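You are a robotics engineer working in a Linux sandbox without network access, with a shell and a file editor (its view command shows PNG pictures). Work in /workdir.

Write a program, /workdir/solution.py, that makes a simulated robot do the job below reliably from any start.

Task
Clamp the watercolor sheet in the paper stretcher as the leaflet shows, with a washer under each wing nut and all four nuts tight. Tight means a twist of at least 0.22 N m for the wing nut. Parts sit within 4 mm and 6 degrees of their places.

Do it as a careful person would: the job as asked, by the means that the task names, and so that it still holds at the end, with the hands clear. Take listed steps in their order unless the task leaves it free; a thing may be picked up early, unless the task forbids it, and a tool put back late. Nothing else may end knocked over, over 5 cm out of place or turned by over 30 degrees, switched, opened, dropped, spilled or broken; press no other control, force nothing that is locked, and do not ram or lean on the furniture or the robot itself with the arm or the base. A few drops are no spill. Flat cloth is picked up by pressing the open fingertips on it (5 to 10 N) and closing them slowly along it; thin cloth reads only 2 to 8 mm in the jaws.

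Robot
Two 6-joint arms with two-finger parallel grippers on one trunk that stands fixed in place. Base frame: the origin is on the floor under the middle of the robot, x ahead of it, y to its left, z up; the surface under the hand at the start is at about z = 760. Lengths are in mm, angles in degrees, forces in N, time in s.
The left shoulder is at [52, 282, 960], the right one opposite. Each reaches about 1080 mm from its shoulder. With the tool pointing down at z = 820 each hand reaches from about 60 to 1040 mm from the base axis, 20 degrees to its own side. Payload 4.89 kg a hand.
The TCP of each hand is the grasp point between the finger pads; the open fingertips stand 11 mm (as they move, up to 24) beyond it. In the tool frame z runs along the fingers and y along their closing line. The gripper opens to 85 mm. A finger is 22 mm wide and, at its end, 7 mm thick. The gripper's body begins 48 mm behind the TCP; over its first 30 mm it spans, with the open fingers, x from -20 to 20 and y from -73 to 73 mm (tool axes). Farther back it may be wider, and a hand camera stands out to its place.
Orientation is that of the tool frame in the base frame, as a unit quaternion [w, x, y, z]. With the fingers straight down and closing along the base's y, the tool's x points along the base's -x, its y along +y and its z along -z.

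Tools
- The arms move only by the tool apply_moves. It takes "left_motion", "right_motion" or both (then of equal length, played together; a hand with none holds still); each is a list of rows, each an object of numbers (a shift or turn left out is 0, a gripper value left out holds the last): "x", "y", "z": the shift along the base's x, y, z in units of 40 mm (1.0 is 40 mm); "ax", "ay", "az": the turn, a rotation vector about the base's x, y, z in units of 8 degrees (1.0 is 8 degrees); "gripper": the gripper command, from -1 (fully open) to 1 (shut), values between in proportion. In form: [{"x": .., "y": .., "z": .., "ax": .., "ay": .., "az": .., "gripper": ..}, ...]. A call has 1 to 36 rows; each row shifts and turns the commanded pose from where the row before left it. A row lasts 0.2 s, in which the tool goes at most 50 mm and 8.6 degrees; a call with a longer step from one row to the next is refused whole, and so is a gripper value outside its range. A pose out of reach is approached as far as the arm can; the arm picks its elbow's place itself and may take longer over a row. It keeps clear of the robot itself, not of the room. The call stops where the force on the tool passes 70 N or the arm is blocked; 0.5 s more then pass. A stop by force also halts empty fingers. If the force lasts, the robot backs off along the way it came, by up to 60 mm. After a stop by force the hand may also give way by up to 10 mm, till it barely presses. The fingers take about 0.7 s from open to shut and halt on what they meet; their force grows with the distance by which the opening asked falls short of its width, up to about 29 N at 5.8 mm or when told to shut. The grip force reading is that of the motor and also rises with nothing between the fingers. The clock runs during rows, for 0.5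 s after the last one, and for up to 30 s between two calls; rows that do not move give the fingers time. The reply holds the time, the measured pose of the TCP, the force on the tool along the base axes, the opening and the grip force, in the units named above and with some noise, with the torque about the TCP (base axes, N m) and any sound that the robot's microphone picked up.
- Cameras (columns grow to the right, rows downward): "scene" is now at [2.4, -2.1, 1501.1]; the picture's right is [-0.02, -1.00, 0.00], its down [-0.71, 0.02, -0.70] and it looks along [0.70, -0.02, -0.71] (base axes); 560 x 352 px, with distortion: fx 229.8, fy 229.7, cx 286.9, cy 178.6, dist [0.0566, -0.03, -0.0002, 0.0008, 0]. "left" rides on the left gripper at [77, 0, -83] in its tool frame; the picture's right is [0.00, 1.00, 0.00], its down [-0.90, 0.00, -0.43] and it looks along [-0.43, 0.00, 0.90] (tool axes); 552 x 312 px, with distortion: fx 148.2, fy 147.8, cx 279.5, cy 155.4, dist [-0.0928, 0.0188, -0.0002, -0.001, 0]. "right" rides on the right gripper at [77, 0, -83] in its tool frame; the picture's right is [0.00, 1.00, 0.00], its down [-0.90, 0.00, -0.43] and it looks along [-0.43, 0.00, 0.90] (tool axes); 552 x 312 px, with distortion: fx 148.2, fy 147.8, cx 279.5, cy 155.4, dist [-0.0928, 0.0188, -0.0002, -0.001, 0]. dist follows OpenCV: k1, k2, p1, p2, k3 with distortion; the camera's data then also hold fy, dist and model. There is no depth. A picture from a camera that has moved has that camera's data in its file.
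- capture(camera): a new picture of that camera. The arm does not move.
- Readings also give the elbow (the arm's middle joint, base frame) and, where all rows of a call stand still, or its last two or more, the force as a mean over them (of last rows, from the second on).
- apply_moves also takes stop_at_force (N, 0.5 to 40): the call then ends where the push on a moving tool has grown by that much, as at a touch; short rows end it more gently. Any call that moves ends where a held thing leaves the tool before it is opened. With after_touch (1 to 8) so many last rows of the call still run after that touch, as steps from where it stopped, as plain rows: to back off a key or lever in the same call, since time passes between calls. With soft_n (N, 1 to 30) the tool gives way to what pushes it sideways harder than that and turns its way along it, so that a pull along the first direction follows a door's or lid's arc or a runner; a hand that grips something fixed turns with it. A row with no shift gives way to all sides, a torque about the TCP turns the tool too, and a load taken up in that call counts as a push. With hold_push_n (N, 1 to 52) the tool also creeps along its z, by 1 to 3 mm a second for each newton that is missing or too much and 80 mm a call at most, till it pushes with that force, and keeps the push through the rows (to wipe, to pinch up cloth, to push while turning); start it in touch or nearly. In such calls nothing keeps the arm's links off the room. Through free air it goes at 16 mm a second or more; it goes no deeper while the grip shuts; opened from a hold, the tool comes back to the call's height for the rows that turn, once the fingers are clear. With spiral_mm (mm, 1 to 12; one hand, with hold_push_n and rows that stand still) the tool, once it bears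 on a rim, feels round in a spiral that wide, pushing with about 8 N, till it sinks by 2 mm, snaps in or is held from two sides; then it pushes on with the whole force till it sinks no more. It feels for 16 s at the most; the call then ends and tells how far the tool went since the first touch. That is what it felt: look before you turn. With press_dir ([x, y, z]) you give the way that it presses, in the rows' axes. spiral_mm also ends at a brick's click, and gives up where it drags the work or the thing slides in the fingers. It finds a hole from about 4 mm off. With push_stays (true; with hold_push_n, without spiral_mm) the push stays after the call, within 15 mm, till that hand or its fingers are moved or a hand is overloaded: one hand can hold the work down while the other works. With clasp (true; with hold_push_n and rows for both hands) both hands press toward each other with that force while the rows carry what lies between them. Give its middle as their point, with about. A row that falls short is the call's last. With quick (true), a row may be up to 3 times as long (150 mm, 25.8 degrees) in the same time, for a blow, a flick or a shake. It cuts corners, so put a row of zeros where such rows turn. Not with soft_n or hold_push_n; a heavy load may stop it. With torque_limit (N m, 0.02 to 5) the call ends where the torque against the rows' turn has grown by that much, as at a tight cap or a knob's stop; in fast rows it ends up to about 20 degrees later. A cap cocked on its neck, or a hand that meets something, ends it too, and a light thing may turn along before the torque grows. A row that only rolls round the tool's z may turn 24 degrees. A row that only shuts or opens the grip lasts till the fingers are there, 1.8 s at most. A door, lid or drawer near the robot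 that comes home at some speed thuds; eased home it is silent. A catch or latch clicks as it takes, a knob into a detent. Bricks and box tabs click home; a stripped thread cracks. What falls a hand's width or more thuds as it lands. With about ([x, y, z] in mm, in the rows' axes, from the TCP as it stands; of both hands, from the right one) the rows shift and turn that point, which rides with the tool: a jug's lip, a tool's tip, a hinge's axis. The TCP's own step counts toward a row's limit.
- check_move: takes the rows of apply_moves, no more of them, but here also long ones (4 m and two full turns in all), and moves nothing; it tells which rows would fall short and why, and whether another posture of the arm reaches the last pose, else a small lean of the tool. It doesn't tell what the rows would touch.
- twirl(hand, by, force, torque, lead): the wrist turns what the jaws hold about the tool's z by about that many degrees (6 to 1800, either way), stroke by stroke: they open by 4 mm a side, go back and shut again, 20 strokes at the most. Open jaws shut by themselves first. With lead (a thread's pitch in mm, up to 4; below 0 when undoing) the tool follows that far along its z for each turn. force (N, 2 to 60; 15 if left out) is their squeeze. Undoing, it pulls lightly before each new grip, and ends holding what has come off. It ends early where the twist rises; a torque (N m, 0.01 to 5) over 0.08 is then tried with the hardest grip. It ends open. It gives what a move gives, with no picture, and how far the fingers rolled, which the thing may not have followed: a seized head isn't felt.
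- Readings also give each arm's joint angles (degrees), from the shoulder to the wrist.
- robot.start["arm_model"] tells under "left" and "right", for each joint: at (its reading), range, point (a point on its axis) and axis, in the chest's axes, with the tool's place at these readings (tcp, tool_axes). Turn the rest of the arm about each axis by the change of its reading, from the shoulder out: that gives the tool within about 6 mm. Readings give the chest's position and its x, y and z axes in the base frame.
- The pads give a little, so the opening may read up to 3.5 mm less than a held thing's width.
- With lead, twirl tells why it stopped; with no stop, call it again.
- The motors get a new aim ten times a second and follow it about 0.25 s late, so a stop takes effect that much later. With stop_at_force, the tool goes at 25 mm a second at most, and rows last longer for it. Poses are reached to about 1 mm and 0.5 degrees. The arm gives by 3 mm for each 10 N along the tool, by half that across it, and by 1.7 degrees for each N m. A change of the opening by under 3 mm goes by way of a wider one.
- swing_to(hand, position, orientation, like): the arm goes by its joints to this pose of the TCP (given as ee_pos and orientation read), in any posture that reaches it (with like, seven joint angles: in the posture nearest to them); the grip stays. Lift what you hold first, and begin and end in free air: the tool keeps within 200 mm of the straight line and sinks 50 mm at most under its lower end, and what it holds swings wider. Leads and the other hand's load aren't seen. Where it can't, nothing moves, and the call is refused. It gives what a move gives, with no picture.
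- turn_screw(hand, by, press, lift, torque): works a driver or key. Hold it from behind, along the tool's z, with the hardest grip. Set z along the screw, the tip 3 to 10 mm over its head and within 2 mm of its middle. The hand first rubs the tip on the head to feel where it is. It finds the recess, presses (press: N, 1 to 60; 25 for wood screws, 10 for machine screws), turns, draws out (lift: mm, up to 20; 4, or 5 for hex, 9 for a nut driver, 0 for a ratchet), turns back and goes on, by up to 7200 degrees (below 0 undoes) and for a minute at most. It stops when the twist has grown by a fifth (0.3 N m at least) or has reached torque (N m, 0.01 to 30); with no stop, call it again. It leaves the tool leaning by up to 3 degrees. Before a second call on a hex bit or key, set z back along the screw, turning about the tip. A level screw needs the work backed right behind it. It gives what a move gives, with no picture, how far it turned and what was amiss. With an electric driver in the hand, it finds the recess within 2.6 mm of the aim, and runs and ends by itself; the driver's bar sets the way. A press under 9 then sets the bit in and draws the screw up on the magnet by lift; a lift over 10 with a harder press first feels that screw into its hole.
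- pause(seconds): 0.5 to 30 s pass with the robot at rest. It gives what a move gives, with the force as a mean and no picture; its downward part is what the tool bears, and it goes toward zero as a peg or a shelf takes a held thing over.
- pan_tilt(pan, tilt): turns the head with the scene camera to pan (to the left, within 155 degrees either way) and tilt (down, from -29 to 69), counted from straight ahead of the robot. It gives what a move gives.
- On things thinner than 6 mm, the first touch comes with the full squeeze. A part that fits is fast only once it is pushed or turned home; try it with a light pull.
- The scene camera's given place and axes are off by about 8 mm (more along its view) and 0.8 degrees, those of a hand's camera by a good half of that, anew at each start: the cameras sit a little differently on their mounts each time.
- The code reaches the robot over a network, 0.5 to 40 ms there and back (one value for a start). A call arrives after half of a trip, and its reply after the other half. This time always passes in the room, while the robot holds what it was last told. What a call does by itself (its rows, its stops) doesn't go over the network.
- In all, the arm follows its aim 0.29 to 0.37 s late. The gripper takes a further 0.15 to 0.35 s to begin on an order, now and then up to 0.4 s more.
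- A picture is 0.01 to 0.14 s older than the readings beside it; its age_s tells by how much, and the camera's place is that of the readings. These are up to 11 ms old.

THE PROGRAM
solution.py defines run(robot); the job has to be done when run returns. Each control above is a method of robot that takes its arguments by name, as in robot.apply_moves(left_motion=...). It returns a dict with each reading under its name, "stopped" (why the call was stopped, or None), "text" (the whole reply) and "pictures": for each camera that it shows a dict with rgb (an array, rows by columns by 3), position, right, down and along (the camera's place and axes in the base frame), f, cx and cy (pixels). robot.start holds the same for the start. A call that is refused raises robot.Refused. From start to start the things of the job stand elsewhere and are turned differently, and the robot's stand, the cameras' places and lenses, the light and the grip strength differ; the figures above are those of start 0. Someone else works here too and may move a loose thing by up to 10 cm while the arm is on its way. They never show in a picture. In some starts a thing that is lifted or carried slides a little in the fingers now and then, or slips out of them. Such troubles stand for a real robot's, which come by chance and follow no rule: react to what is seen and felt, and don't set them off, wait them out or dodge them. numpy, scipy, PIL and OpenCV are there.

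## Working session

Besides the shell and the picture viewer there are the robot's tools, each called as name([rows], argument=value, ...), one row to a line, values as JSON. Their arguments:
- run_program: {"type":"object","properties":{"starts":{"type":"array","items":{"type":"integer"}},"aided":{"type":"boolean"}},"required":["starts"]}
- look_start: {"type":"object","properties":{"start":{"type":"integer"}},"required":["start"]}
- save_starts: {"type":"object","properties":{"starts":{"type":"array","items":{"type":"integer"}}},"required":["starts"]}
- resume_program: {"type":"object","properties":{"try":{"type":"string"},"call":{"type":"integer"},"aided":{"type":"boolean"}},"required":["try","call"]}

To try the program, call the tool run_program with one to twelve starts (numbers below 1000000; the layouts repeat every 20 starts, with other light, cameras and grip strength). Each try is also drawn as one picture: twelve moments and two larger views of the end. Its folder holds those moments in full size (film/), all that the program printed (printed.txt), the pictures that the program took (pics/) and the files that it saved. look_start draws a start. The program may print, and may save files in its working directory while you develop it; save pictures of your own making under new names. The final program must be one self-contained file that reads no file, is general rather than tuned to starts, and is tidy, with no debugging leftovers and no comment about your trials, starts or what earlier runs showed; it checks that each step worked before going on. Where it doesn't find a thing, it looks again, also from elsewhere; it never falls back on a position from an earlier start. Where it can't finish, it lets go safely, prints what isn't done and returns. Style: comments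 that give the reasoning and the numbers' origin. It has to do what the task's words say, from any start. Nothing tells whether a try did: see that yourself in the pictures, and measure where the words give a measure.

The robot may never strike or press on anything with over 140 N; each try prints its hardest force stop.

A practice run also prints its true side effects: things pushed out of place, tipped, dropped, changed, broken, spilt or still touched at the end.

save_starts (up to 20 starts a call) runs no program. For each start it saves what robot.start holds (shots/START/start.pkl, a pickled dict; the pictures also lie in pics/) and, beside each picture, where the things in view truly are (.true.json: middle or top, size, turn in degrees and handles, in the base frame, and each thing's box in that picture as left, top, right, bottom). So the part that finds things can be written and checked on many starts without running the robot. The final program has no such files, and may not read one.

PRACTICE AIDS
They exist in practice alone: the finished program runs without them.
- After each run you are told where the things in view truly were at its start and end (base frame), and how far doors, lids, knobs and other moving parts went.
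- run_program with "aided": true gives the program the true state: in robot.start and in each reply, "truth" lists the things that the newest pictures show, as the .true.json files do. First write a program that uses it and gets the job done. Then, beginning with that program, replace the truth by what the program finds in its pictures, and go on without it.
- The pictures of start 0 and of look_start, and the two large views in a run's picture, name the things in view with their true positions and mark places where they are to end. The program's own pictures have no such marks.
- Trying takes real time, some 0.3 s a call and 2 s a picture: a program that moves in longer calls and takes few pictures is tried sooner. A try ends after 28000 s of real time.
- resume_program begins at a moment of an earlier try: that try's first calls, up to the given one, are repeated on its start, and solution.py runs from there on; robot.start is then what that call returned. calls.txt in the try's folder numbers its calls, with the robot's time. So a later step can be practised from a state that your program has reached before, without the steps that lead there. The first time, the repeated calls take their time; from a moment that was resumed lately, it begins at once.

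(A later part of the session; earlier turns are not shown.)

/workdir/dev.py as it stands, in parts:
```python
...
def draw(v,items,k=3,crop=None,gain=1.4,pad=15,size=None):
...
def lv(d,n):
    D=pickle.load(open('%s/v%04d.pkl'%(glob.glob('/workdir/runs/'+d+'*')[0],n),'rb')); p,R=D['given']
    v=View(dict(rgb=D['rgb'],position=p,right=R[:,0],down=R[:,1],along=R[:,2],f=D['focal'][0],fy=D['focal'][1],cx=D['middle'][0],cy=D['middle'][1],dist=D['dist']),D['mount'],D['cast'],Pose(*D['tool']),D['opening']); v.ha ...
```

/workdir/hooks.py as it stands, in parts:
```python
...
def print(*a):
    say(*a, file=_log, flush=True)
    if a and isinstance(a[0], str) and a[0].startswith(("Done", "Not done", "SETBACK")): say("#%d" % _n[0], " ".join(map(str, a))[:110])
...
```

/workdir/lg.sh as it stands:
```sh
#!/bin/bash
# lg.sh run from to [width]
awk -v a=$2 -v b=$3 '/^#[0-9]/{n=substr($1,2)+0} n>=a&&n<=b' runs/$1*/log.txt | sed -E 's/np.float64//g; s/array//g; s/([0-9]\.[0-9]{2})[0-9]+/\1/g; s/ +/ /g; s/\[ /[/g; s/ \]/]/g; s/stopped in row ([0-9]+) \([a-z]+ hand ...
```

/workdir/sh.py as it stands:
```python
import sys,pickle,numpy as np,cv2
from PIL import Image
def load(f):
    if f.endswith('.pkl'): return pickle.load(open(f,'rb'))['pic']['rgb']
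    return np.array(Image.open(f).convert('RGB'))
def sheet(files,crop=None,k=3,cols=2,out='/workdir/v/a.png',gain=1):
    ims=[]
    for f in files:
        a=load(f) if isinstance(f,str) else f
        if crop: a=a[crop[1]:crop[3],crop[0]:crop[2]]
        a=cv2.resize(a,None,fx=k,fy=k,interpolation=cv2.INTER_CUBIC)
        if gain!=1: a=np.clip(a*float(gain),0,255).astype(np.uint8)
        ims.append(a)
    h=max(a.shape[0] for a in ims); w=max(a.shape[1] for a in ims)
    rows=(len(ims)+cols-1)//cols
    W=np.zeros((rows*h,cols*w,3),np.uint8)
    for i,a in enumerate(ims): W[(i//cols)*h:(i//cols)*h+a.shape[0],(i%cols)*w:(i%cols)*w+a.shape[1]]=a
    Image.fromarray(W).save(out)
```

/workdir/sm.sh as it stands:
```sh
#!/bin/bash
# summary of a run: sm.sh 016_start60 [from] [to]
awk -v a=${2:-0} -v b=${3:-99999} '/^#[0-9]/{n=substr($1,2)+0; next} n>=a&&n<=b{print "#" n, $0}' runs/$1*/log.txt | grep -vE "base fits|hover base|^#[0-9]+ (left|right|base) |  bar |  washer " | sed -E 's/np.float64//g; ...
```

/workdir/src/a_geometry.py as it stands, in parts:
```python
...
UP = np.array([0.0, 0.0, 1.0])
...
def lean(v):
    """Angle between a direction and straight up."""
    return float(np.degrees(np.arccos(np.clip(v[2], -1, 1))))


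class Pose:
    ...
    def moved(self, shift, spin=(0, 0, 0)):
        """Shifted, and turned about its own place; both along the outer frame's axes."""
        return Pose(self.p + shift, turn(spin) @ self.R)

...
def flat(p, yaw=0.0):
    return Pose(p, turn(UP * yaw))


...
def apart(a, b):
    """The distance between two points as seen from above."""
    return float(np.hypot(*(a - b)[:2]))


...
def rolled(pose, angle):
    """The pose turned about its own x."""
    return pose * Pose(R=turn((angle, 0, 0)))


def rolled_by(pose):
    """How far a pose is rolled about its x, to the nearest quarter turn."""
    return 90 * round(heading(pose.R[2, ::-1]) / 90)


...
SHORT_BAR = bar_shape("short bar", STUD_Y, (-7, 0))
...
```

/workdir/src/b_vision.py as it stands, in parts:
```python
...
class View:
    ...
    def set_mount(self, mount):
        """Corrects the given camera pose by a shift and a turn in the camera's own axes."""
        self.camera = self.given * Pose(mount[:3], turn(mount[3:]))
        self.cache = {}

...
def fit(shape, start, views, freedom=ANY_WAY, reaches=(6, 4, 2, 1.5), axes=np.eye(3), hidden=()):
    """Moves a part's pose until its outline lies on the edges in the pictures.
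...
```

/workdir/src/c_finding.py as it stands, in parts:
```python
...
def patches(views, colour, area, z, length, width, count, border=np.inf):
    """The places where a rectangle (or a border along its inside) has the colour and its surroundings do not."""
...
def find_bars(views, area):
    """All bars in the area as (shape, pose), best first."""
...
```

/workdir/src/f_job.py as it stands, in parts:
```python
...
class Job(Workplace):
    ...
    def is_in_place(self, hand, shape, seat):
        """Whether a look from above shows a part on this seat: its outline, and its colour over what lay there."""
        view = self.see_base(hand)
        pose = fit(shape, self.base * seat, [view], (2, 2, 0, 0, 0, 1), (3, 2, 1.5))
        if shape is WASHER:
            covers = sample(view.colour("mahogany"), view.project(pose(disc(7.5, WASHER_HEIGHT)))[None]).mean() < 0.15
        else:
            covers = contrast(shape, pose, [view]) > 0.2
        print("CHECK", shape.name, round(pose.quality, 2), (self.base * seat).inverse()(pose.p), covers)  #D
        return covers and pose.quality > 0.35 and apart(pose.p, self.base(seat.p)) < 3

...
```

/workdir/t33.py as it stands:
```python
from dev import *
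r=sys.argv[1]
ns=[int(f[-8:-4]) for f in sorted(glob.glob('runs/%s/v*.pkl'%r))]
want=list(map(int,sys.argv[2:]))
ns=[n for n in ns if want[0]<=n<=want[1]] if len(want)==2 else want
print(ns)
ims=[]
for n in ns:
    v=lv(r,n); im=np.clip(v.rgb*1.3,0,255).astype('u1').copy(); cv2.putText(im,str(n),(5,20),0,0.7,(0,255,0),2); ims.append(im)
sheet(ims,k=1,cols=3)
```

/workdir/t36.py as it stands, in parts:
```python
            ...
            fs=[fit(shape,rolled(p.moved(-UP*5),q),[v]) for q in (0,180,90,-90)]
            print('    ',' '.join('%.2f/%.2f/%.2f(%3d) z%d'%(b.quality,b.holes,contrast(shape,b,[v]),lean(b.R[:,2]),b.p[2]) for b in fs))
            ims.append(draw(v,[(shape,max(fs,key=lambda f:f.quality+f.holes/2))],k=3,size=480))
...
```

```bash
cd /workdir && grep -E "^base" runs/021_start149/log.txt | sed -E 's/array//g; s/ +/ /g'; awk '/^#[0-9]/{n=substr($1,2)+0; next} n>=60{print "#" n, $0}' runs/021_start149/log.txt | grep -vE "base fits|hover" | sed -E 's/np.float64//g; s/array//g; s/([0-9]\.[0-9]{2})[0-9]+/\1/g; s/ +/ /g' | cut -c1-140 | head -60; ./lg.sh 021_start149 104 140 130 | grep -E "^#"
```

```text
base [630.69 -23.81 760. ] 91.25349580960705 {'sheet': [([663., 252., 788.])], 'short bar': [([ 505., -272., 776.]), ([ 558., -718., 770.]), ([480., 7., 813.])], 'long bar': [([ 658., -333., 782.]), ([ 735., -435., 774.])], 'washer': [([542., 160., 775.]), ([542., 220., 775.]), ([542., 280., 775.]), ([542., 340., 775.])], 'wing nut': [([ 547., -466., 771.]), ([ 606., -553., 771.]), ([ 492., -441., 771.]), ([ 656., -524., 771.])]}
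#61 take short bar [ 0.23 -0.18 0.04] 0.81
#71 held 0.76 [-1.7 1.32 0.18] [ 0. -1.08 0.29]
#75 DEPTH short bar 3.18 off [ 0.04 -0.06]
#77 SEATED 0.12 [ 0.9 -1.2 1.4]
#81 CHECK short bar 0.76 [ 0.71 -0.8 0. ] True
#81 == a short bar
#88 locate short bar [479.77 6.65 812.65] -> None
#102 bar 0.69 0.23 0.69 [-176.77 3.95 -0.45]
#102 locate short bar [ 725.21 -463.03 770.91] -> (([ 723.24, -463.82, 774.49]), 70.2, 180.0)
#104 SETBACK the right hand cannot reach [ 723. -464. 724.]
#106 CHECK short bar 0.05 [-1.13 -1.79 0. ] False
#114 bar 0.65 0.24 0.63 [-176.16 -0.32 -1.1 ]
#114 locate short bar [ 723.24 -463.82 774.49] -> (([ 723.02, -463.09, 775.43]), 70.3, 180.0)
#117 take short bar [-0.09 -0.2 -0.25] 0.74
#136 SETBACK the short bar has rolled over
#144 CHECK short bar 0.04 [-1.62 -1.39 0. ] False
#151 bar 0.73 0.17 0.7 [-5.12 0.14 -0.11]
#151 locate short bar [630.6 -24.94 788.47] -> (([630.73, -22.81, 787.9 ]), -88.9, 0.0)
#153 take short bar [0.08 0.23 0.07] 0.75
#164 held 0.76 [-0.89 2.11 0.15] [ 0. -1.26 0.28]
#169 DEPTH short bar -1.2 off [-0.13 -0.05]
#170 SPIRAL 2.1 [ 0.28 -0.28]
#179 held 0.7 [-0.37 -0.35 -0.11] [ 0. -0.61 -0.04]
#183 DEPTH short bar 1.62 off [-0.18 0.36]
#184 SPIRAL 7.52 [-1.56 -3.25]
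#186 SEATED 14.28 [-1.5 0.2 -1. ]
#188 SEATED 13.78 [-0.7 0.9 0.6]
#190 SEATED 13.88 [-3.8 -0.1 0.9]
#192 SEATED 13.58 [ 0.1 -0.3 1.3]
#201 held 0.79 [-0.28 0.05 0.39] [ 0.04 -8.19 -0.08]
#205 DEPTH short bar 2.77 off [0.44 0.18]
#206 SPIRAL 10.77 [-1.2 -4.05]
#208 SEATED 14.83 [-1. 0.5 -1.4]
#210 SEATED 13.73 [-0.2 1.3 1.6]
#212 SEATED 14.03 [-1.5 0.4 0.4]
#214 SEATED 13.43 [ 0.5 -0.1 0.7]
#218 SETBACK the short bar does not go down its stud
#226 CHECK short bar 0.05 [ 0.01 -0.94 0. ] False
#232 bar 0.65 0.02 0.56 [-128.73 -0.18 -0.75]
#232 locate short bar [633.2 -25.08 809.65] -> (([631.8 , -38.11, 788.8 ]), -88.5, 128.7)
#234 take short bar [-5.38 -1.52 0.57] 0.35
#234 SETBACK the short bar has been moved
#238 CHECK short bar 0.02 [-1.29 -0.34 0. ] False
#245 bar 0.72 0.0 0.53 [51.39 0.35 0.32]
#245 locate short bar [631.8 -38.11 788.8 ] -> (([631.8 , -44.64, 788.8 ]), -88.1, 51.4)
#247 take short bar [ 5.19 0.89 -0.31] 0.23
#247 SETBACK the short bar has been moved
#251 CHECK short bar 0.04 [-0.71 -1.32 0. ] False
#258 bar 0.6 0.0 0.58 [-92.1 0.42 0.09]
#258 locate short bar [631.8 -44.64 788.8 ] -> (([627.72, -45.71, 793.6 ]), -88.3, 90.0)
#260 take short bar [-0.08 0.79 0.06] 0.54
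#268 SETBACK the fingers did not get hold of the short bar
#272 CHECK short bar 0.05 [-1.2 -1.77 0. ] False
#279 bar 0.68 0.0 0.6 [-91.54 0.19 0.34]
#279 locate short bar [627.72 -45.71 793.6 ] -> (([626.65, -45.8 , 794.73]), -88.2, 91.5)
#281 take short bar [0.79 0.29 0.01] 0.54
#286 SETBACK the fingers did not get hold of the short bar
#290 CHECK short bar 0.08 [-2.06 -2.01 0. ] False
#297 bar 0.62 0.0 0.58 [-92.05 0.1 -0.3 ]
#297 locate short bar [626.65 -45.8 794.73] -> (([626.5 , -48.52, 794.61]), -88.5, 92.0)
#104 t186 r n27 [725.9 -450.5 867.] yaw 72.3 lean 59.6 F [0. -1.2 1.] T [-0.02 -0.05 0.] w 39.4 
#105 t189 r n12 [669. -23.2 936.5] yaw 1.6 lean 0.1 F [0.4 0.2 -0.4] T [-0.01 -0.01 -0.01] w 39.4 
#106 look right
#107 t192 r n11 [709.2 -458.9 854.2] yaw -20.0 lean 14.9 F [0.4 -0.1 -0.1] T [0.01 0.02 -0.01] w 40.5 
#108 look right
#109 t193 r n1 [709.3 -458.7 868.3] yaw -20.0 lean 14.9 F [0.2 0.5 -0.3] T [-0.02 0.01 -0.02] w 40.5 
#110 t196 r n13 [617.3 -401.1 831.1] yaw 70.4 lean 0.3 F [-0.7 -0.5 -0.8] T [0.01 0.02 -0.02] w 40.5 
#111 look right
#112 t197 r n1 [616.5 -401.9 869.1] yaw 70.3 lean 0.3 F [-0.7 0.8 0.4] T [0.01 0.03 -0.03] w 40.5 
#113 t198 r n4 [731.5 -444.1 859.8] yaw 70.3 lean 0.2 F [-0.1 -0.5 0.2] T [0.02 0.04 -0.04] w 40.5 
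#114 look right
#115 t203 r n1 [731. -444. 867.5] yaw 70.3 lean 0.2 F [1.2 0.5 0.3] T [0.01 0. 0.01] w 40.5 
#116 t205 r n2 [735.2 -429.1 827.1] yaw 70.3 lean 0.3 F [-0.2 -0.1 -0.9] T [-0.01 -0.02 0.] w 39.3 
#117 look right
#118 t206 r n3 [735. -430. 810.] yaw 70.3 lean 0.3 F [-0.3 0. 0.3] T [0. 0.01 0.02] w 39.3 {saf6} 
#119 t208 r n4 [735.2 -430.9 796.3] yaw 70.3 lean 0.3 F [-0.6 -0.5 0.1] T [-0.01 0. 0.01] w 39.3 {saf5} 
#120 t209 r n1 [735.3 -430.9 796.4] yaw 70.3 lean 0.4 F [-0.7 -0.5 1.1] T [0.03 -0.02 0.03] w 25.9 
#121 t210 r n3 [735.2 -430.9 821.4] yaw 70.3 lean 0.3 F [0.1 -0.4 -0.3] T [-0.01 0. -0.03] w 25.9 
#122 t211 r n2 [735.5 -430.8 868.5] yaw 70.3 lean 0.3 F [-0.1 -0.2 -0.6] T [0.04 -0.01 0.] w 25.9 
#123 t214 r n10 [608.9 -21.2 1000.3] yaw 34.8 lean 0.2 F [0.6 0.9 -1.] T [0. -0.01 0.02] w 25.9 
#124 t217 r n12 [612.8 -20.8 999.1] yaw 34.9 lean 89.9 F [-0.1 0.2 0.6] T [-0.02 -0.03 0.01] w 25.9 
#125 t220 l n9 [459.2 102.4 999.9] yaw 35.0 lean 0.2 F [0.2 0.2 -0.2] T [0.03 -0.02 0.] w 39.3 
#126 t223 l n15 [518.3 20.8 998.5] yaw 34.8 lean 90.0 F [0.5 0.8 0.] T [0.02 -0.06 -0.03] w 39.3 
#127 t225 l n3 [529.7 3.3 997.6] yaw 34.7 lean 89.9 F [0.4 0.2 0.] T [0. -0.03 -0.02] w 39.3 {saf6} 
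#128 t226 l n3 [528.8 1.7 999.7] yaw 35.0 lean 89.8 F [-0.2 -0.2 0.1] T [-0.01 0.02 -0.01] w 39.3 {saf6} 
#129 t227 l n3 [531.1 2.2 999.6] yaw 35.0 lean 89.8 F [-0.1 0.2 -1.3] T [-0.01 0.04 0.] w 39.3 {saf6} 
#130 t229 l n3 [530.2 3.1 999.5] yaw 35.0 lean 89.8 F [-0.6 -0.4 -0.2] T [0.01 0.04 0.02] w 39.3 {saf6} 
#131 t231 l n7 [543.4 -18.5 998.8] yaw 34.8 lean 90.3 F [-0.2 -0.7 -0.5] T [-0.01 0. 0.04] w 39.3 {saf5} 
#132 t232 l n1 [543.5 -18.5 998.8] yaw 34.8 lean 90.3 F [-0.5 -0.7 -0.2] T [-0.31 -0.08 0.02] w 26.1 
#133 t233 r n1 [612.9 -21.3 998.7] yaw 34.9 lean 90.0 F [-0.4 -0.6 0.4] T [0.02 0.02 0.01] w 38.9 
#134 t234 r n1 [612.9 -21.3 998.7] yaw 34.9 lean 90.0 F [0. -0.8 -0.6] T [0.02 0.04 0.] w 38.9 
#135 t236 r n4 [698.6 -143.4 997.7] yaw 35.1 lean 90.0 F [-0.3 -0.2 0.] T [-0.04 0.02 0.] w 38.9 
#136 t240 r n12 [634.8 -510.2 908.6] yaw 0.2 lean 0.2 F [0. -0.4 0.] T [0.02 -0.01 0.01] w 85.2 
#137 t244 l n19 [629.9 -3.2 833.4] yaw -88.9 lean 0.1 F [-1. -0.7 0.3] T [0.02 -0.02 0.01] w 26.1 
#138 t246 l n7 [630.2 -5. 809.3] yaw -88.9 lean 0.2 F [-0.4 0.5 2.3] T [0.19 0.05 0.] w 26.1 {saf5} 
#139 t247 l n1 [629.9 -5.2 808.2] yaw -88.9 lean 0.2 F [0.2 -1. -0.6] T [-0.02 0.03 -0.01] w 38.9 
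#140 t249 l n4 [630.8 -5.2 833.2] yaw -88.9 lean 0.2 F [0.2 0.4 -0.4] T [0.02 0.03 0.02] w 38.9 
```

```bash
cd /workdir && grep -hE "^base" runs/020_start129/log.txt runs/016_start69/log.txt runs/021_start1{40,47,50,51,58}/log.txt | sed -E 's/array//g; s/ +/ /g; s/.washer.*//; s/.*short bar/short/' ; grep -E "look" runs/021_start149/log.txt | awk '{print $1}' | head -45 | tr '\n' ' '; cat > t38.py <<'E'
from dev import *
r='021_start149'
ns=[int(l.split()[0][1:]) for l in open('runs/%s/log.txt'%r) if 'look right' in l]
V=[lv(r,n) for n in ns[:5]]; ref=lv(r,ns[5])
for v in V: v.cast=ref.cast; v.set_mount(pickle.load(open('runs/%s/v%04d.pkl'%(r,ns[5]),'rb'))['mount'])
true=flat((677,-199,771),1)
area=(408,808,-770,100)
for views,name in ((V,'survey'),)+tuple(([lv(r,n)],n) for n in (90,92,94)):
    ps=patches(views,'mahogany',area,782,148,26,8)
    print(name,[(int(apart(p.p,true.p)),round(p.contrast,2)) for p in ps])
    for p in ps:
        if apart(p.p,true.p)<45:
            fs=[fit(SHORT_BAR,rolled(p.moved(-UP*5),q),views,reaches=(6,4,3,2,1.5)) for q in (0,180,90,-90)]
            print('    ',' '.join('%.2f/%.2f(%3d) z%d'%(b.quality,b.holes,lean(b.R[:,2]),b.p[2]) for b in fs))
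    print([(s.name,p.p.round(),rolled_by(p),round(p.quality,2),round(p.holes,2)) for s,p in find_bars(views,area)])
sheet([draw(v,[(SHORT_BAR,true)],k=1) for v in V+[lv(r,n) for n in (90,92,94,102)]],k=1,cols=3)
E
python3 t38.py
```

```text
short': [([ 507., -273., 776.])], 'long bar': [([ 664., -335., 777.]), ([ 736., -436., 774.]), ([ 583., -719., 760.])], 
short': [([ 506., -272., 776.]), ([ 678., -197., 771.])], 'long bar': [([ 659., -334., 782.]), ([ 735., -435., 774.])], 
short': [([ 638., -145., 776.]), ([ 696., -145., 782.])], 'long bar': [([ 816., -185., 783.]), ([ 764., -185., 777.]), ([571., 153., 791.])], 
short': [([ 547., -346., 783.]), ([ 488., -277., 772.])], 'long bar': [([ 610., -386., 783.]), ([ 667., -386., 783.])], 
short': [([ 531., -139., 782.]), ([ 588., -137., 782.]), ([656., 182., 779.]), ([ 560., -615., 763.]), ([ 718., -253., 778.])], 'long bar': [([ 710., -171., 782.]), ([ 649., -205., 777.]), ([ 631., -560., 775.])], 
short': [([ 594., -296., 783.]), ([ 537., -296., 782.]), ([ 719., -512., 771.]), ([ 567., -769., 762.])], 'long bar': [([ 661., -336., 777.]), ([ 734., -418., 779.]), ([ 608., -740., 788.])], 
short': [([ 755., -458., 771.]), ([ 658., -239., 780.]), ([ 573., -176., 791.])], 'long bar': [([ 817., -286., 783.]), ([ 763., -286., 778.]), ([705., 130., 779.])], 
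#2 #3 #5 #6 #8 #9 #11 #12 #14 #15 #18 #20 #22 #24 #34 #37 #40 #42 #50 #52 #55 #58 #61 #71 #81 #84 #86 #88 #90 #92 #94 #96 #99 #102 #106 #108 #111 #114 #117 #144 #146 #148 #151 #153 #164 survey [(165, 0.73), (216, 0.64), (51, 0.47), (185, 0.46), (561, 0.35), (320, 0.34), (318, 0.32), (223, 0.32)]
[('long bar', array([ 658., -333.,  782.]), 0, 0.85, 0.83), ('long bar', array([ 735., -435.,  774.]), 0, 0.82, 0.61), ('short bar', array([ 505., -272.,  776.]), 0, 0.66, 0.84)]
90 [(271, 0.51), (204, 0.48), (4, 0.47), (213, 0.44), (104, 0.42), (30, 0.34), (238, 0.25), (269, 0.23)]
     0.64/0.31(  7) z822 0.68/0.50(171) z817 0.74/0.00( 87) z845 0.67/0.11(129) z818
     0.61/0.57( 21) z828 0.55/0.19(165) z822 0.52/0.12(130) z820 0.74/0.00( 87) z846
[('short bar', array([ 671., -167.,  818.]), -180, 0.68, 0.5), ('long bar', array([ 663., -349.,  768.]), 0, 0.5, 0.74), ('short bar', array([633.,  51., 817.]), -90, 0.74, 0.0), ('long bar', array([654.,  71., 782.]), 90, 0.7, 0.0), ('short bar', array([ 469., -168.,  783.]), -90, 0.56, 0.0)]
92 [(104, 0.83), (271, 0.61), (54, 0.54), (220, 0.51), (250, 0.46), (264, 0.45), (489, 0.45), (400, 0.43)]
[('long bar', array([ 658., -334.,  782.]), 0, 0.97, 0.82), ('long bar', array([ 708., -195.,  767.]), 180, 0.97, 0.97), ('long bar', array([ 734., -435.,  774.]), 0, 0.83, 0.78), ('short bar', array([628.,  65., 790.]), -90, 0.85, 0.0), ('short bar', array([ 637., -609.,  768.]), -180, 0.54, 0.29), ('short bar', array([ 641., -215.,  815.]), -90, 0.56, 0.0), ('long bar', array([ 686., -692.,  790.]), 90, 0.68, 0.0), ('short bar', array([ 465., -330.,  774.]), -90, 0.58, 0.0), ('short bar', array([ 696., -717.,  760.]), -180, 0.44, 0.15)]
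94 [(165, 0.81), (265, 0.66), (51, 0.53), (48, 0.44), (549, 0.43), (372, 0.42), (520, 0.41), (213, 0.38)]
[('long bar', array([ 663., -325.,  774.]), 180, 0.85, 0.85), ('short bar', array([ 725., -463.,  771.]), 180, 0.93, 0.87), ('short bar', array([ 554., -700.,  783.]), -180, 0.47, 0.36), ('short bar', array([ 634., -746.,  781.]), -180, 0.45, 0.22), ('short bar', array([ 465., -196.,  774.]), -90, 0.65, 0.0), ('short bar', array([ 636., -219.,  787.]), 180, 0.34, 0.18)]
```

View /workdir/v/a.png

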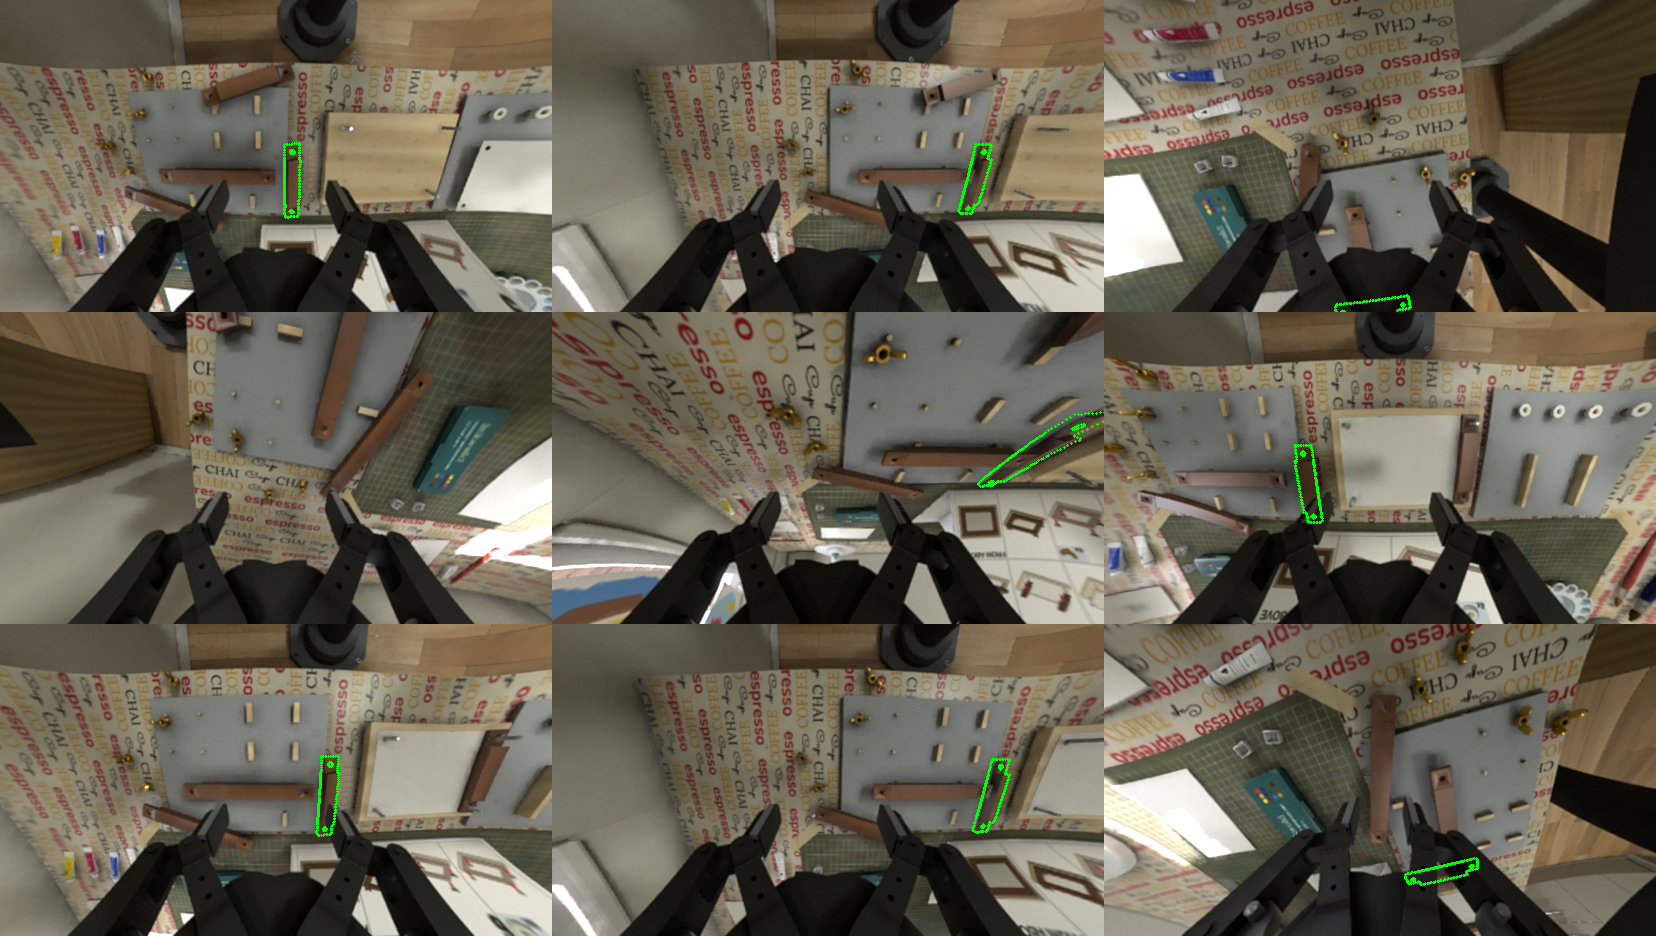

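```bash
cd /workdir && ./sm.sh 021_start158 186 300 150; ./lg.sh 021_start158 252 290 150 | grep -E "^#"; python3 t33.py 021_start158 250 290
```

```text
#187 SETBACK forced roll long bar -57 [706. -83. 865.] -35
#189 SETBACK the right hand cannot reach [728. -53. 900.]
#196 CHECK long bar 0.08 [3.2 3.64 0.] False
#204 locate long bar [758.37 -286.05 784.07] -> None
#212 locate long bar [704.83 130.45 778.69] -> None
#225 locate long bar [705.94 -86.77 794.94] -> (([706.83, -87.34, 802.33]), -53.7, 0.0)
#227 take long bar [0.4 -0.3 -0.59] 0.56
#236 held 0.77 [0.59 1.62 0.16] [0. -0.06 0.26]
#241 DEPTH long bar 6.58 off [0.13 0.26]
#243 SEATED 4.62 [-2.3 -1.4 7.]
#245 SEATED 4.12 [-3.3 0.8 -0.8]
#247 SEATED 3.92 [-7.1 0.6 7.7]
#249 SEATED 3.62 [-7.4 -3.2 14.9]
#258 held 0.84 [-0.56 0.09 0.16] [-0.01 2.4 -0.01]
#264 DEPTH long bar 6.55 off [-0.16 0.11]
#266 SEATED 5.15 [-3.6 0.3 8.9]
#268 SEATED 3.65 [-7. -2.8 15.3]
#270 SEATED 1.25 [-7.3 2.1 15.3]
#274 CHECK long bar 0.67 [3.29 -2.09 0.] True
#274 SETBACK the long bar is not in its place
#276 CHECK long bar 0.66 [4.63 -2.52 0.] True
#286 locate long bar [791.99 -8.64 785.42] -> (([790.58, -7.03, 793.5]), 78.5, 51.9)
#287 SETBACK the right hand cannot reach [828. 20. 835.]
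#289 CHECK long bar 0.66 [1.85 -2.29 0.] True
#289 Done: the sheet is clamped and all four wing nuts are tight.
#252 t379 r n7 [790.3 -3. 821.9] yaw -101.1 lean 0.2 F [-0.2 0.1 -0.4] T [0.01 0.01 -0.03] w 26.0 
#253 t381 r n6 [790.2 -3. 821.7] yaw -101.1 lean 0.2 F [0.3 0. 0.1] T [-0.05 0. -0.01] w 26.0 
#254 t382 r n2 [790.7 -2.8 867.4] yaw -101.1 lean 0.2 F [0.2 0.4 -0.8] T [0.02 0.02 -0.02] w 26.0 
#255 t385 r n12 [761.4 -16.6 937.1] yaw -11.1 lean 0.0 F [0.1 0. -0.7] T [0.02 0.01 -0.02] w 26.0 
#256 look right
#257 t388 r n13 [790.9 -3. 857.4] yaw -100.9 lean 0.5 F [0.7 -0.6 -1.1] T [0.01 -0.02 -0.02] w 26.0 
#258 look right
#259 t390 r n1 [787.3 -3.8 834.1] yaw -100.8 lean 2.0 F [0.2 -0.2 -0.2] T [0.02 -0.01 -0.01] w 26.0 {saf6} 
#260 t391 r n3 [788.8 -2.8 830.9] yaw -100.8 lean 2.5 F [0.4 0.2 -0.3] T [0.05 0.03 0.02] w 26.0 {saf6} 
#261 t393 r n3 [788.8 -1.7 830.] yaw -100.8 lean 2.4 F [-0.4 1. -1.] T [0.04 0.02 0.02] w 26.0 {saf6} 
#262 t394 r n3 [789.7 -2.7 829.9] yaw -100.8 lean 2.4 F [0.4 -0.3 -0.4] T [-0.01 0. 0.02] w 26.0 {saf6} 
#263 t395 r n3 [788.9 -2.3 829.5] yaw -100.8 lean 2.4 F [-0.8 -1. -0.8] T [0. 0. 0.03] w 26.0 {saf6} 
#264 t397 r n8 [789. -1.8 820.3] yaw -100.9 lean 2.4 F [-0.7 0. -1.6] T [0.01 -0.02 -0.07] w 26.0 {saf4} 
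#265 t398 r n3 [790.7 -2.1 821.9] yaw -101.1 lean 2.5 F [-2.5 -0.8 0.4] T [-0.03 0.06 -0.16] w 26.0 
#266 t400 r n6 [790.5 -2.2 812.8] yaw -101.0 lean 2.2 F [-3.6 0.3 8.9] T [0.06 0.06 -0.14] w 26.0 {saf10} 
#267 t401 r n2 [790.6 -2.1 812.7] yaw -101.0 lean 2.5 F [-6.7 -3.1 8.4] T [0.04 0.07 -0.05] w 26.0 
#268 t402 r n3 [790.7 -1.5 811.3] yaw -100.9 lean 2.4 F [-7. -2.8 15.3] T [-0.01 0.15 -0.03] w 26.0 {saf10} 
#269 t404 r n3 [790.7 -1.7 811.2] yaw -100.9 lean 2.1 F [-7.6 5.2 12.6] T [0.02 0.19 -0.12] w 26.0 
#270 t405 r n2 [790.7 -1.9 808.9] yaw -100.9 lean 2.2 F [-7.3 2.1 15.3] T [0.06 0.16 -0.08] w 26.0 {saf10} 
#271 t406 r n1 [790.9 -1.9 808.8] yaw -100.9 lean 2.1 F [0. 0.3 -0.7] T [-0.02 -0.01 -0.01] w 39.2 
#272 t407 r n2 [790.8 -4.3 859.3] yaw -100.9 lean 2.6 F [0.5 -0.1 -0.3] T [-0.01 0.01 -0.04] w 39.2 
#273 t410 r n12 [764.9 -18. 937.8] yaw -11.5 lean 0.2 F [-0.4 0.2 -1.3] T [0.02 0.01 -0.05] w 39.2 
#274 look right
#275 t411 r n1 [762.9 -18.9 937.3] yaw -11.6 lean 0.1 F [-0.8 -1.1 0.3] T [0.03 0.03 -0.02] w 39.1 
#276 look right
#277 t413 r n2 [824.7 -23.6 918.4] yaw 0.5 lean 0.5 F [-0.9 0.1 0.1] T [0. 0.01 0.] w 84.7 
#278 look right
#279 t418 r n4 [778.4 -6.7 864.7] yaw -11.5 lean 15.1 F [-0.9 0.1 0.] T [-0.03 0.03 -0.01] w 40.2 
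#280 look right
#281 t419 r n1 [777.1 -5.5 867.9] yaw -11.5 lean 15.1 F [0.2 0.8 -0.9] T [0.01 -0.02 -0.04] w 40.2 
#282 t422 r n13 [679.8 35.2 841.6] yaw 78.2 lean 0.2 F [0.9 0.4 -0.2] T [0.02 0.03 0.] w 40.2 
#283 look right
#284 t423 r n1 [679.7 33.8 869.1] yaw 78.2 lean 0.2 F [0.1 0. 0.3] T [0. 0.01 -0.01] w 40.2 
#285 t424 r n3 [793.6 13.6 870.1] yaw 78.8 lean 0.1 F [0.5 0.9 0.1] T [0.01 -0.04 0.] w 40.2 
#286 look right
#287 t428 r n6 [805.9 16.1 869.5] yaw 78.7 lean 14.3 F [0.4 -1.4 -0.7] T [0.04 0. 0.04] w 26.3 
#288 t431 r n12 [763.4 -19.1 935.6] yaw -11.4 lean 0.4 F [0.1 -0.9 -0.3] T [-0.01 0. 0.02] w 26.3 
#289 look right
#290 t434 r n10 [732.6 -469. 909.] yaw 0.2 lean 0.4 F [-0.1 0.2 -0.2] T [0.03 0.03 0.02] w 85.3 
[256, 258, 274, 276, 278, 280, 283, 286, 289]
```

```bash
cd /workdir && ./lg.sh 021_start140 90 112 170 | grep -E "^#"; ./sm.sh 021_start140 104 260 150; ./lg.sh 021_start140 236 244 170; tail -5 runs/021_start140/calls.txt | cut -c1-200
```

```text
#90 t137 r n3 [695.7 -109.7 829.1] yaw 89.8 lean 0.2 F [0.9 -0.8 -0.4] T [0.03 -0.01 -0.01] w 26.0 
#91 t137 r n1 [696.7 -109.8 868.1] yaw 89.8 lean 0.2 F [-1. 0.3 0.] T [0.01 0.03 0.] w 26.0 
#92 t139 r n7 [691. 86.1 998.7] yaw 34.9 lean 0.2 F [-0.1 0.5 -1.3] T [0.04 0.02 -0.05] w 26.0 
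#93 t142 r n12 [691.7 86.5 1000.6] yaw 34.7 lean 86.5 F [-1.1 0. -0.7] T [0.05 -0.03 0.] w 26.0 
#94 t145 l n10 [537.4 215.1 986.3] yaw 35.0 lean 0.2 F [-0.1 0.2 0.3] T [0. -0.01 0.03] w 39.9 
#95 t149 l n15 [596.8 125.6 995.8] yaw 34.4 lean 91.8 F [1.1 -0.5 -0.2] T [0.02 -0.02 0.] w 39.9 
#96 t150 l n3 [609.1 111.3 996.1] yaw 35.1 lean 93.5 F [-0.7 -0.9 0.2] T [0. 0. 0.03] w 39.9 {saf6} 
#97 t151 l n3 [609.2 111.5 996.] yaw 35.1 lean 93.5 F [-0.4 -0.6 0.1] T [0. 0. 0.01] w 39.9 {saf6} 
#98 t153 l n3 [608. 111.3 995.8] yaw 35.1 lean 93.5 F [0.3 0.6 -0.1] T [0.01 -0.01 0.] w 39.9 {saf6} 
#99 t155 l n7 [622.3 90. 997.3] yaw 34.8 lean 93.8 F [0.1 -0.3 0.2] T [-0.03 0.01 0.] w 39.9 {saf5} 
#100 t156 l n1 [622.3 90.1 997.5] yaw 34.4 lean 93.7 F [0.2 -0.1 0.2] T [-0.22 0.1 0.03] w 26.0 
#101 t157 r n1 [691.4 86.5 1000.2] yaw 34.7 lean 86.6 F [0.2 -0.2 -1.1] T [0. -0.02 0.01] w 39.2 
#102 t158 r n1 [691.5 86.5 1000.2] yaw 34.7 lean 86.6 F [0.1 0. 0.3] T [-0.03 -0.02 0.01] w 39.2 
#103 t159 r n4 [699.6 70.2 1001.7] yaw 34.4 lean 86.4 F [0.2 0.5 0.4] T [-0.03 0.05 0.01] w 39.2 
#104 t163 l n20 [720.9 106.7 872.] yaw -99.7 lean 4.8 F [7.3 10.5 39.6] T [-2.4 1.22 0.12] w 26.0 
#105 t164 l n28 [720.8 106.9 871.3] yaw -99.7 lean 4.7 F [8.1 9.8 40.3] T [-2.41 1.38 0.06] w 26.0 {saf4} 
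#106 t165 l n1 [720.3 107.2 870.9] yaw -99.7 lean 4.7 F [7. 9.3 41.3] T [-2.32 1.29 0.07] w 39.4 
#107 t169 l n13 [733.8 594.2 887.1] yaw -0.2 lean 4.4 F [0.2 -0.2 0.] T [0. -0.04 -0.01] w 85.2 
#108 t172 r n12 [748.7 78.3 937.] yaw -10.0 lean 0.2 F [0.2 -0.5 -0.3] T [0.03 -0.02 0.04] w 39.2 
#109 look right
#110 t173 l n1 [739.1 596.9 907.1] yaw 0.2 lean 0.3 F [0.2 0.7 -0.5] T [-0.01 -0.02 0.] w 85.2 
#111 t175 r n2 [701.6 87.9 931.8] yaw -9.9 lean 14.9 F [0.3 1. 0.5] T [0.03 0. 0.] w 52.3 
#112 look right
#109 CHECK short bar 0.05 [0.35 -0.35 0.] False
#116 locate short bar [717.11 85.57 852.25] -> None
#129 locate short bar [713.14 68.5 791.59] -> (([712.59, 67.61, 786.86]), 78.5, 180.0)
#131 take short bar [-1.11 0.07 0.33] 0.77
#151 SETBACK the right hand cannot reach [775. -35. 1006.]
#156 CHECK short bar 0.06 [0.34 -1.8 0.] False
#165 locate short bar [698.06 12.24 796.21] -> (([698.04, 11.09, 787.92]), -10.4, 180.0)
#167 take short bar [0.28 0.21 -0.85] 0.9
#182 SETBACK the right hand cannot reach [775. -35. 1009.]
#188 CHECK short bar 0.07 [-1.16 -1.5 0.] False
#195 locate short bar [715.68 86.61 854.09] -> None
#208 locate short bar [813.9 -153.24 786.96] -> (([815.84, -154.56, 783.36]), 89.9, 180.0)
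#210 take short bar [-0.25 0.77 -0.46] 0.65
#226 SETBACK the right hand cannot reach [775. -35. 1007.]
#231 CHECK short bar 0.07 [-0.81 -1.66 0.] False
#240 locate short bar [709.3 52.05 786.8] -> (([709.22, 52.38, 786.86]), 78.8, 0.0)
#242 take short bar [-0.5 1.97 0.35] 0.58
#243 SETBACK the right hand was stopped: stopped in row 3 (right hand): the force on the tool changed by as much as was asked; the commanded pose now 
#247 CHECK short bar 0.1 [-0.23 -1.47 0.] False
#254 locate short bar [709.22 52.38 786.86] -> (([708.61, 53.16, 787.77]), 78.4, 4.2)
#256 take short bar [-0.09 -0.41 0.33] 0.61
#257 SETBACK the right hand was stopped: stopped in row 3 (right hand): the force on the tool changed by as much as was asked; the commanded pose now 
#236 t402 r n13 [595.1 96. 843.4] yaw 78.7 lean 0.2 F [-0.3 -0.3 -0.1] T [0. -0.01 -0.03] w 39.7 
#237 look right
#238 t402 r n1 [595.4 96.2 868.4] yaw 78.6 lean 0.2 F [0. -0.2 -0.7] T [0.01 0. 0.] w 39.7 
#239 t404 r n3 [713.4 75. 874.3] yaw 79.1 lean 0.3 F [0.3 -0.6 0.9] T [-0.06 -0.02 -0.04] w 39.9 
#240 look right
 bar 0.58 0.75 0.54 [3.97 0.18 -0.08]
locate short bar [709.3 52.05 786.8] -> (([709.22, 52.38, 786.86]), 78.8, 0.0)
#241 t407 r n2 [706.2 33.9 837.5] yaw 78.6 lean 0.5 F [-0.3 0.8 0.3] T [-0.03 -0.01 0.] w 39.9 
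#242 look right
take short bar [-0.5 1.97 0.35] 0.58
#243 t408 r n3 [706.1 33.9 831.7] yaw 78.6 lean 0.2 F [0. 0.6 0.3] T [0.01 0.02 -0.02] w 39.9 {saf6} STOP3 touch
SETBACK the right hand was stopped: STOP3 touch
#244 t410 r n4 [706. 34.2 856.2] yaw 78.6 lean 0.2 F [0. -0.7 -0.2] T [0.01 0.02 -0.01] w 39.9 
312 500.6 s capture
313 501.9 s apply_moves
314 503.3 s apply_moves
315 504.1 s apply_moves
316 506.6 s apply_moves
```

View /workdir/v/a.png

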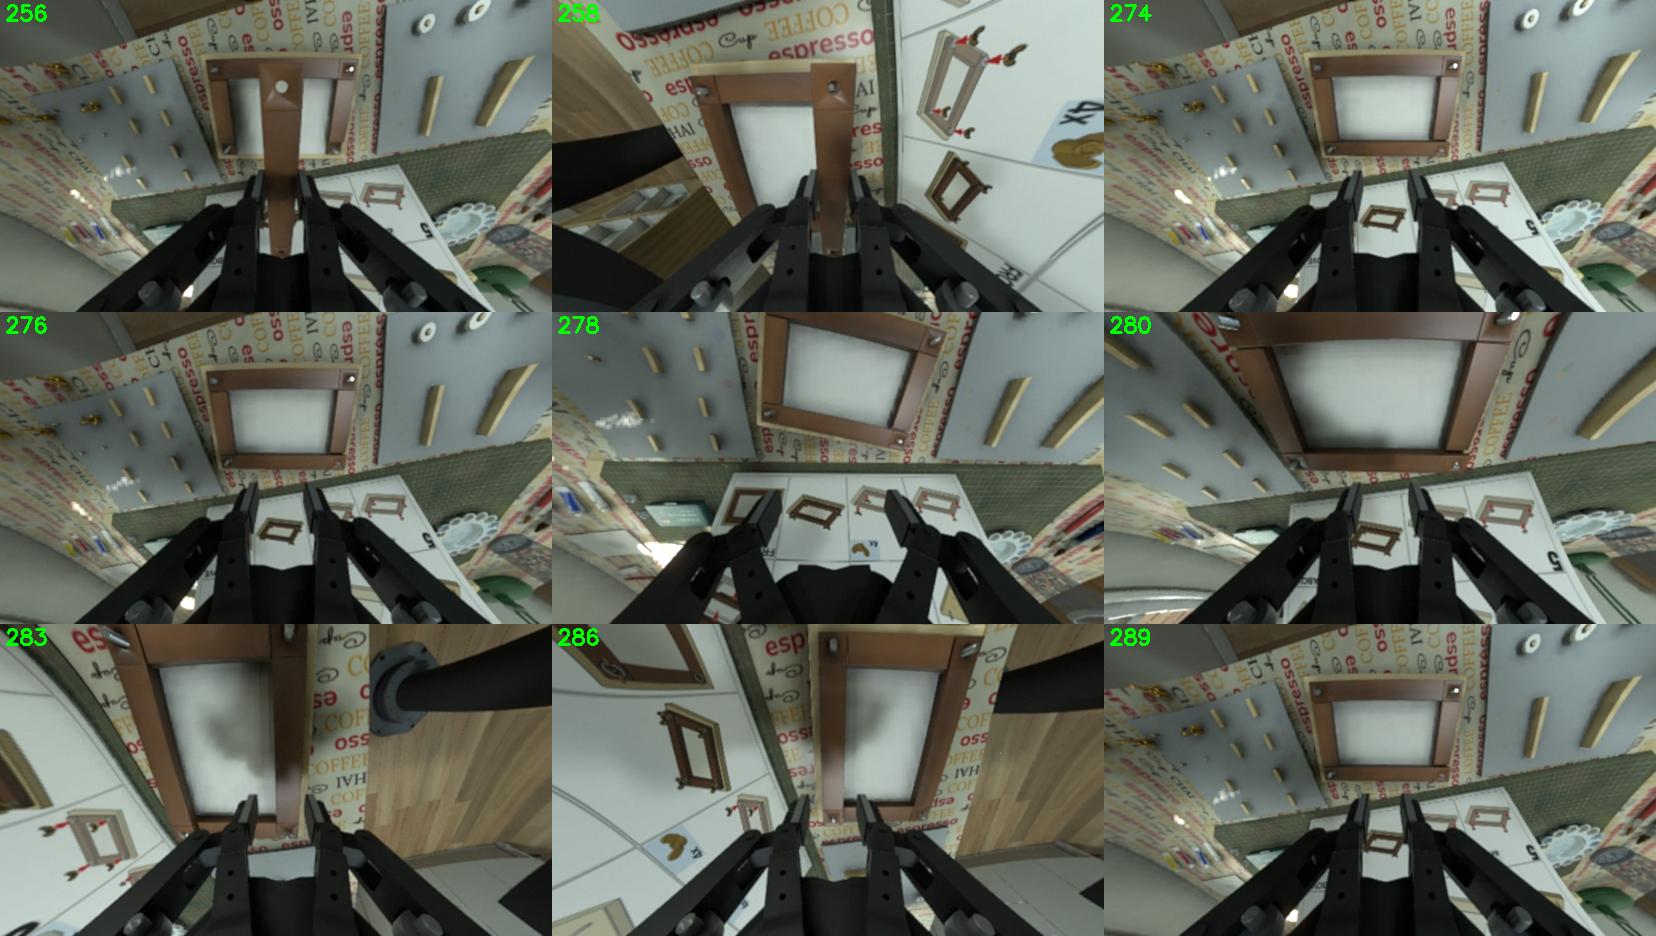

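```bash
cd /workdir && for d in runs/019_* runs/020_* runs/021_*; do echo "$(basename $d): $(awk '/^==/{on=($0~/long bar/); if(on) printf " | "} on&&/^SEATED/{printf "%s ", $2} on&&/^CHECK/{printf "C "}' $d/log.txt)"; done
```

```text
019_start101:  | 7.25 -0.35 C  | 2.72 0.92 C 
019_start102:  | 12.74 13.74 12.84 7.84 6.32 6.52 5.82 7.22 15.67 15.67 15.57 15.97 C -0.32 C  | 6.68 8.88 8.78 6.98 4.02 3.92 3.42 4.62 C 
019_start103:  | 4.59 1.69 C  | 13.56 14.26 12.06 10.96 7.53 7.13 7.03 7.33 2.4 2.8 2.4 2.6 C 
019_start104:  | 0.38 C  | 14.4 9.8 4.1 4.0 0.0 C 
019_start105:  | 2.06 1.36 C  | 5.88 6.18 1.68 C 
019_start106:  | 1.31 C  | -0.46 C 
019_start108:  | 11.03 5.53 1.03 C  | 1.07 C 
019_start112:  | -0.51 C  | 7.73 7.93 9.73 0.33 C 
019_start113:  | 9.54 9.54 -0.36 C  | 9.42 4.42 1.42 C 
019_start115:  | 0.46 C  | 6.4 6.0 0.9 C 
019_start116:  | 9.18 4.18 2.48 0.68 C  | 2.85 1.55 C 
019_start117:  | 0.63 C  | 5.03 5.83 3.63 1.93 C 
020_start120:  | -0.28 C  | -0.01 C 
020_start126:  | 1.44 C  | C 10.54 11.24 11.24 11.14 11.42 11.72 11.82 11.52 1.3 C 
020_start127:  | C 0.99 C  | 1.11 C 
020_start129:  | 0.47 C  | C C C 6.91 6.81 6.81 6.81 6.39 6.29 6.19 6.29 5.8 5.8 5.9 5.7 C 
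020_start130:  | C 0.31 C  | 0.22 C 
020_start131:  | -0.3 C  | -0.67 C 
020_start133:  | 1.46 C  | C -0.55 C 
020_start134: 
020_start136:  | C 0.87 C  | 0.8 C 
020_start137:  | 1.07 C  | C 1.31 C 
020_start138:  | 2.94 3.04 3.04 2.94 C  | 7.62 3.32 2.12 C C 
020_start139:  | 5.38 5.38 0.98 C  | 1.28 C 
021_start140: 
021_start147:  | C -0.05 C  | 4.53 4.23 0.33 C 
021_start149: 
021_start150:  | -0.46 C  | C 9.63 9.73 9.53 9.33 0.69 C 
021_start151:  | C 3.76 0.86 C  | 0.63 C 
021_start158:  | 3.74 -0.56 C  | C 4.62 4.12 3.92 3.62 5.15 3.65 1.25 C C C 
```

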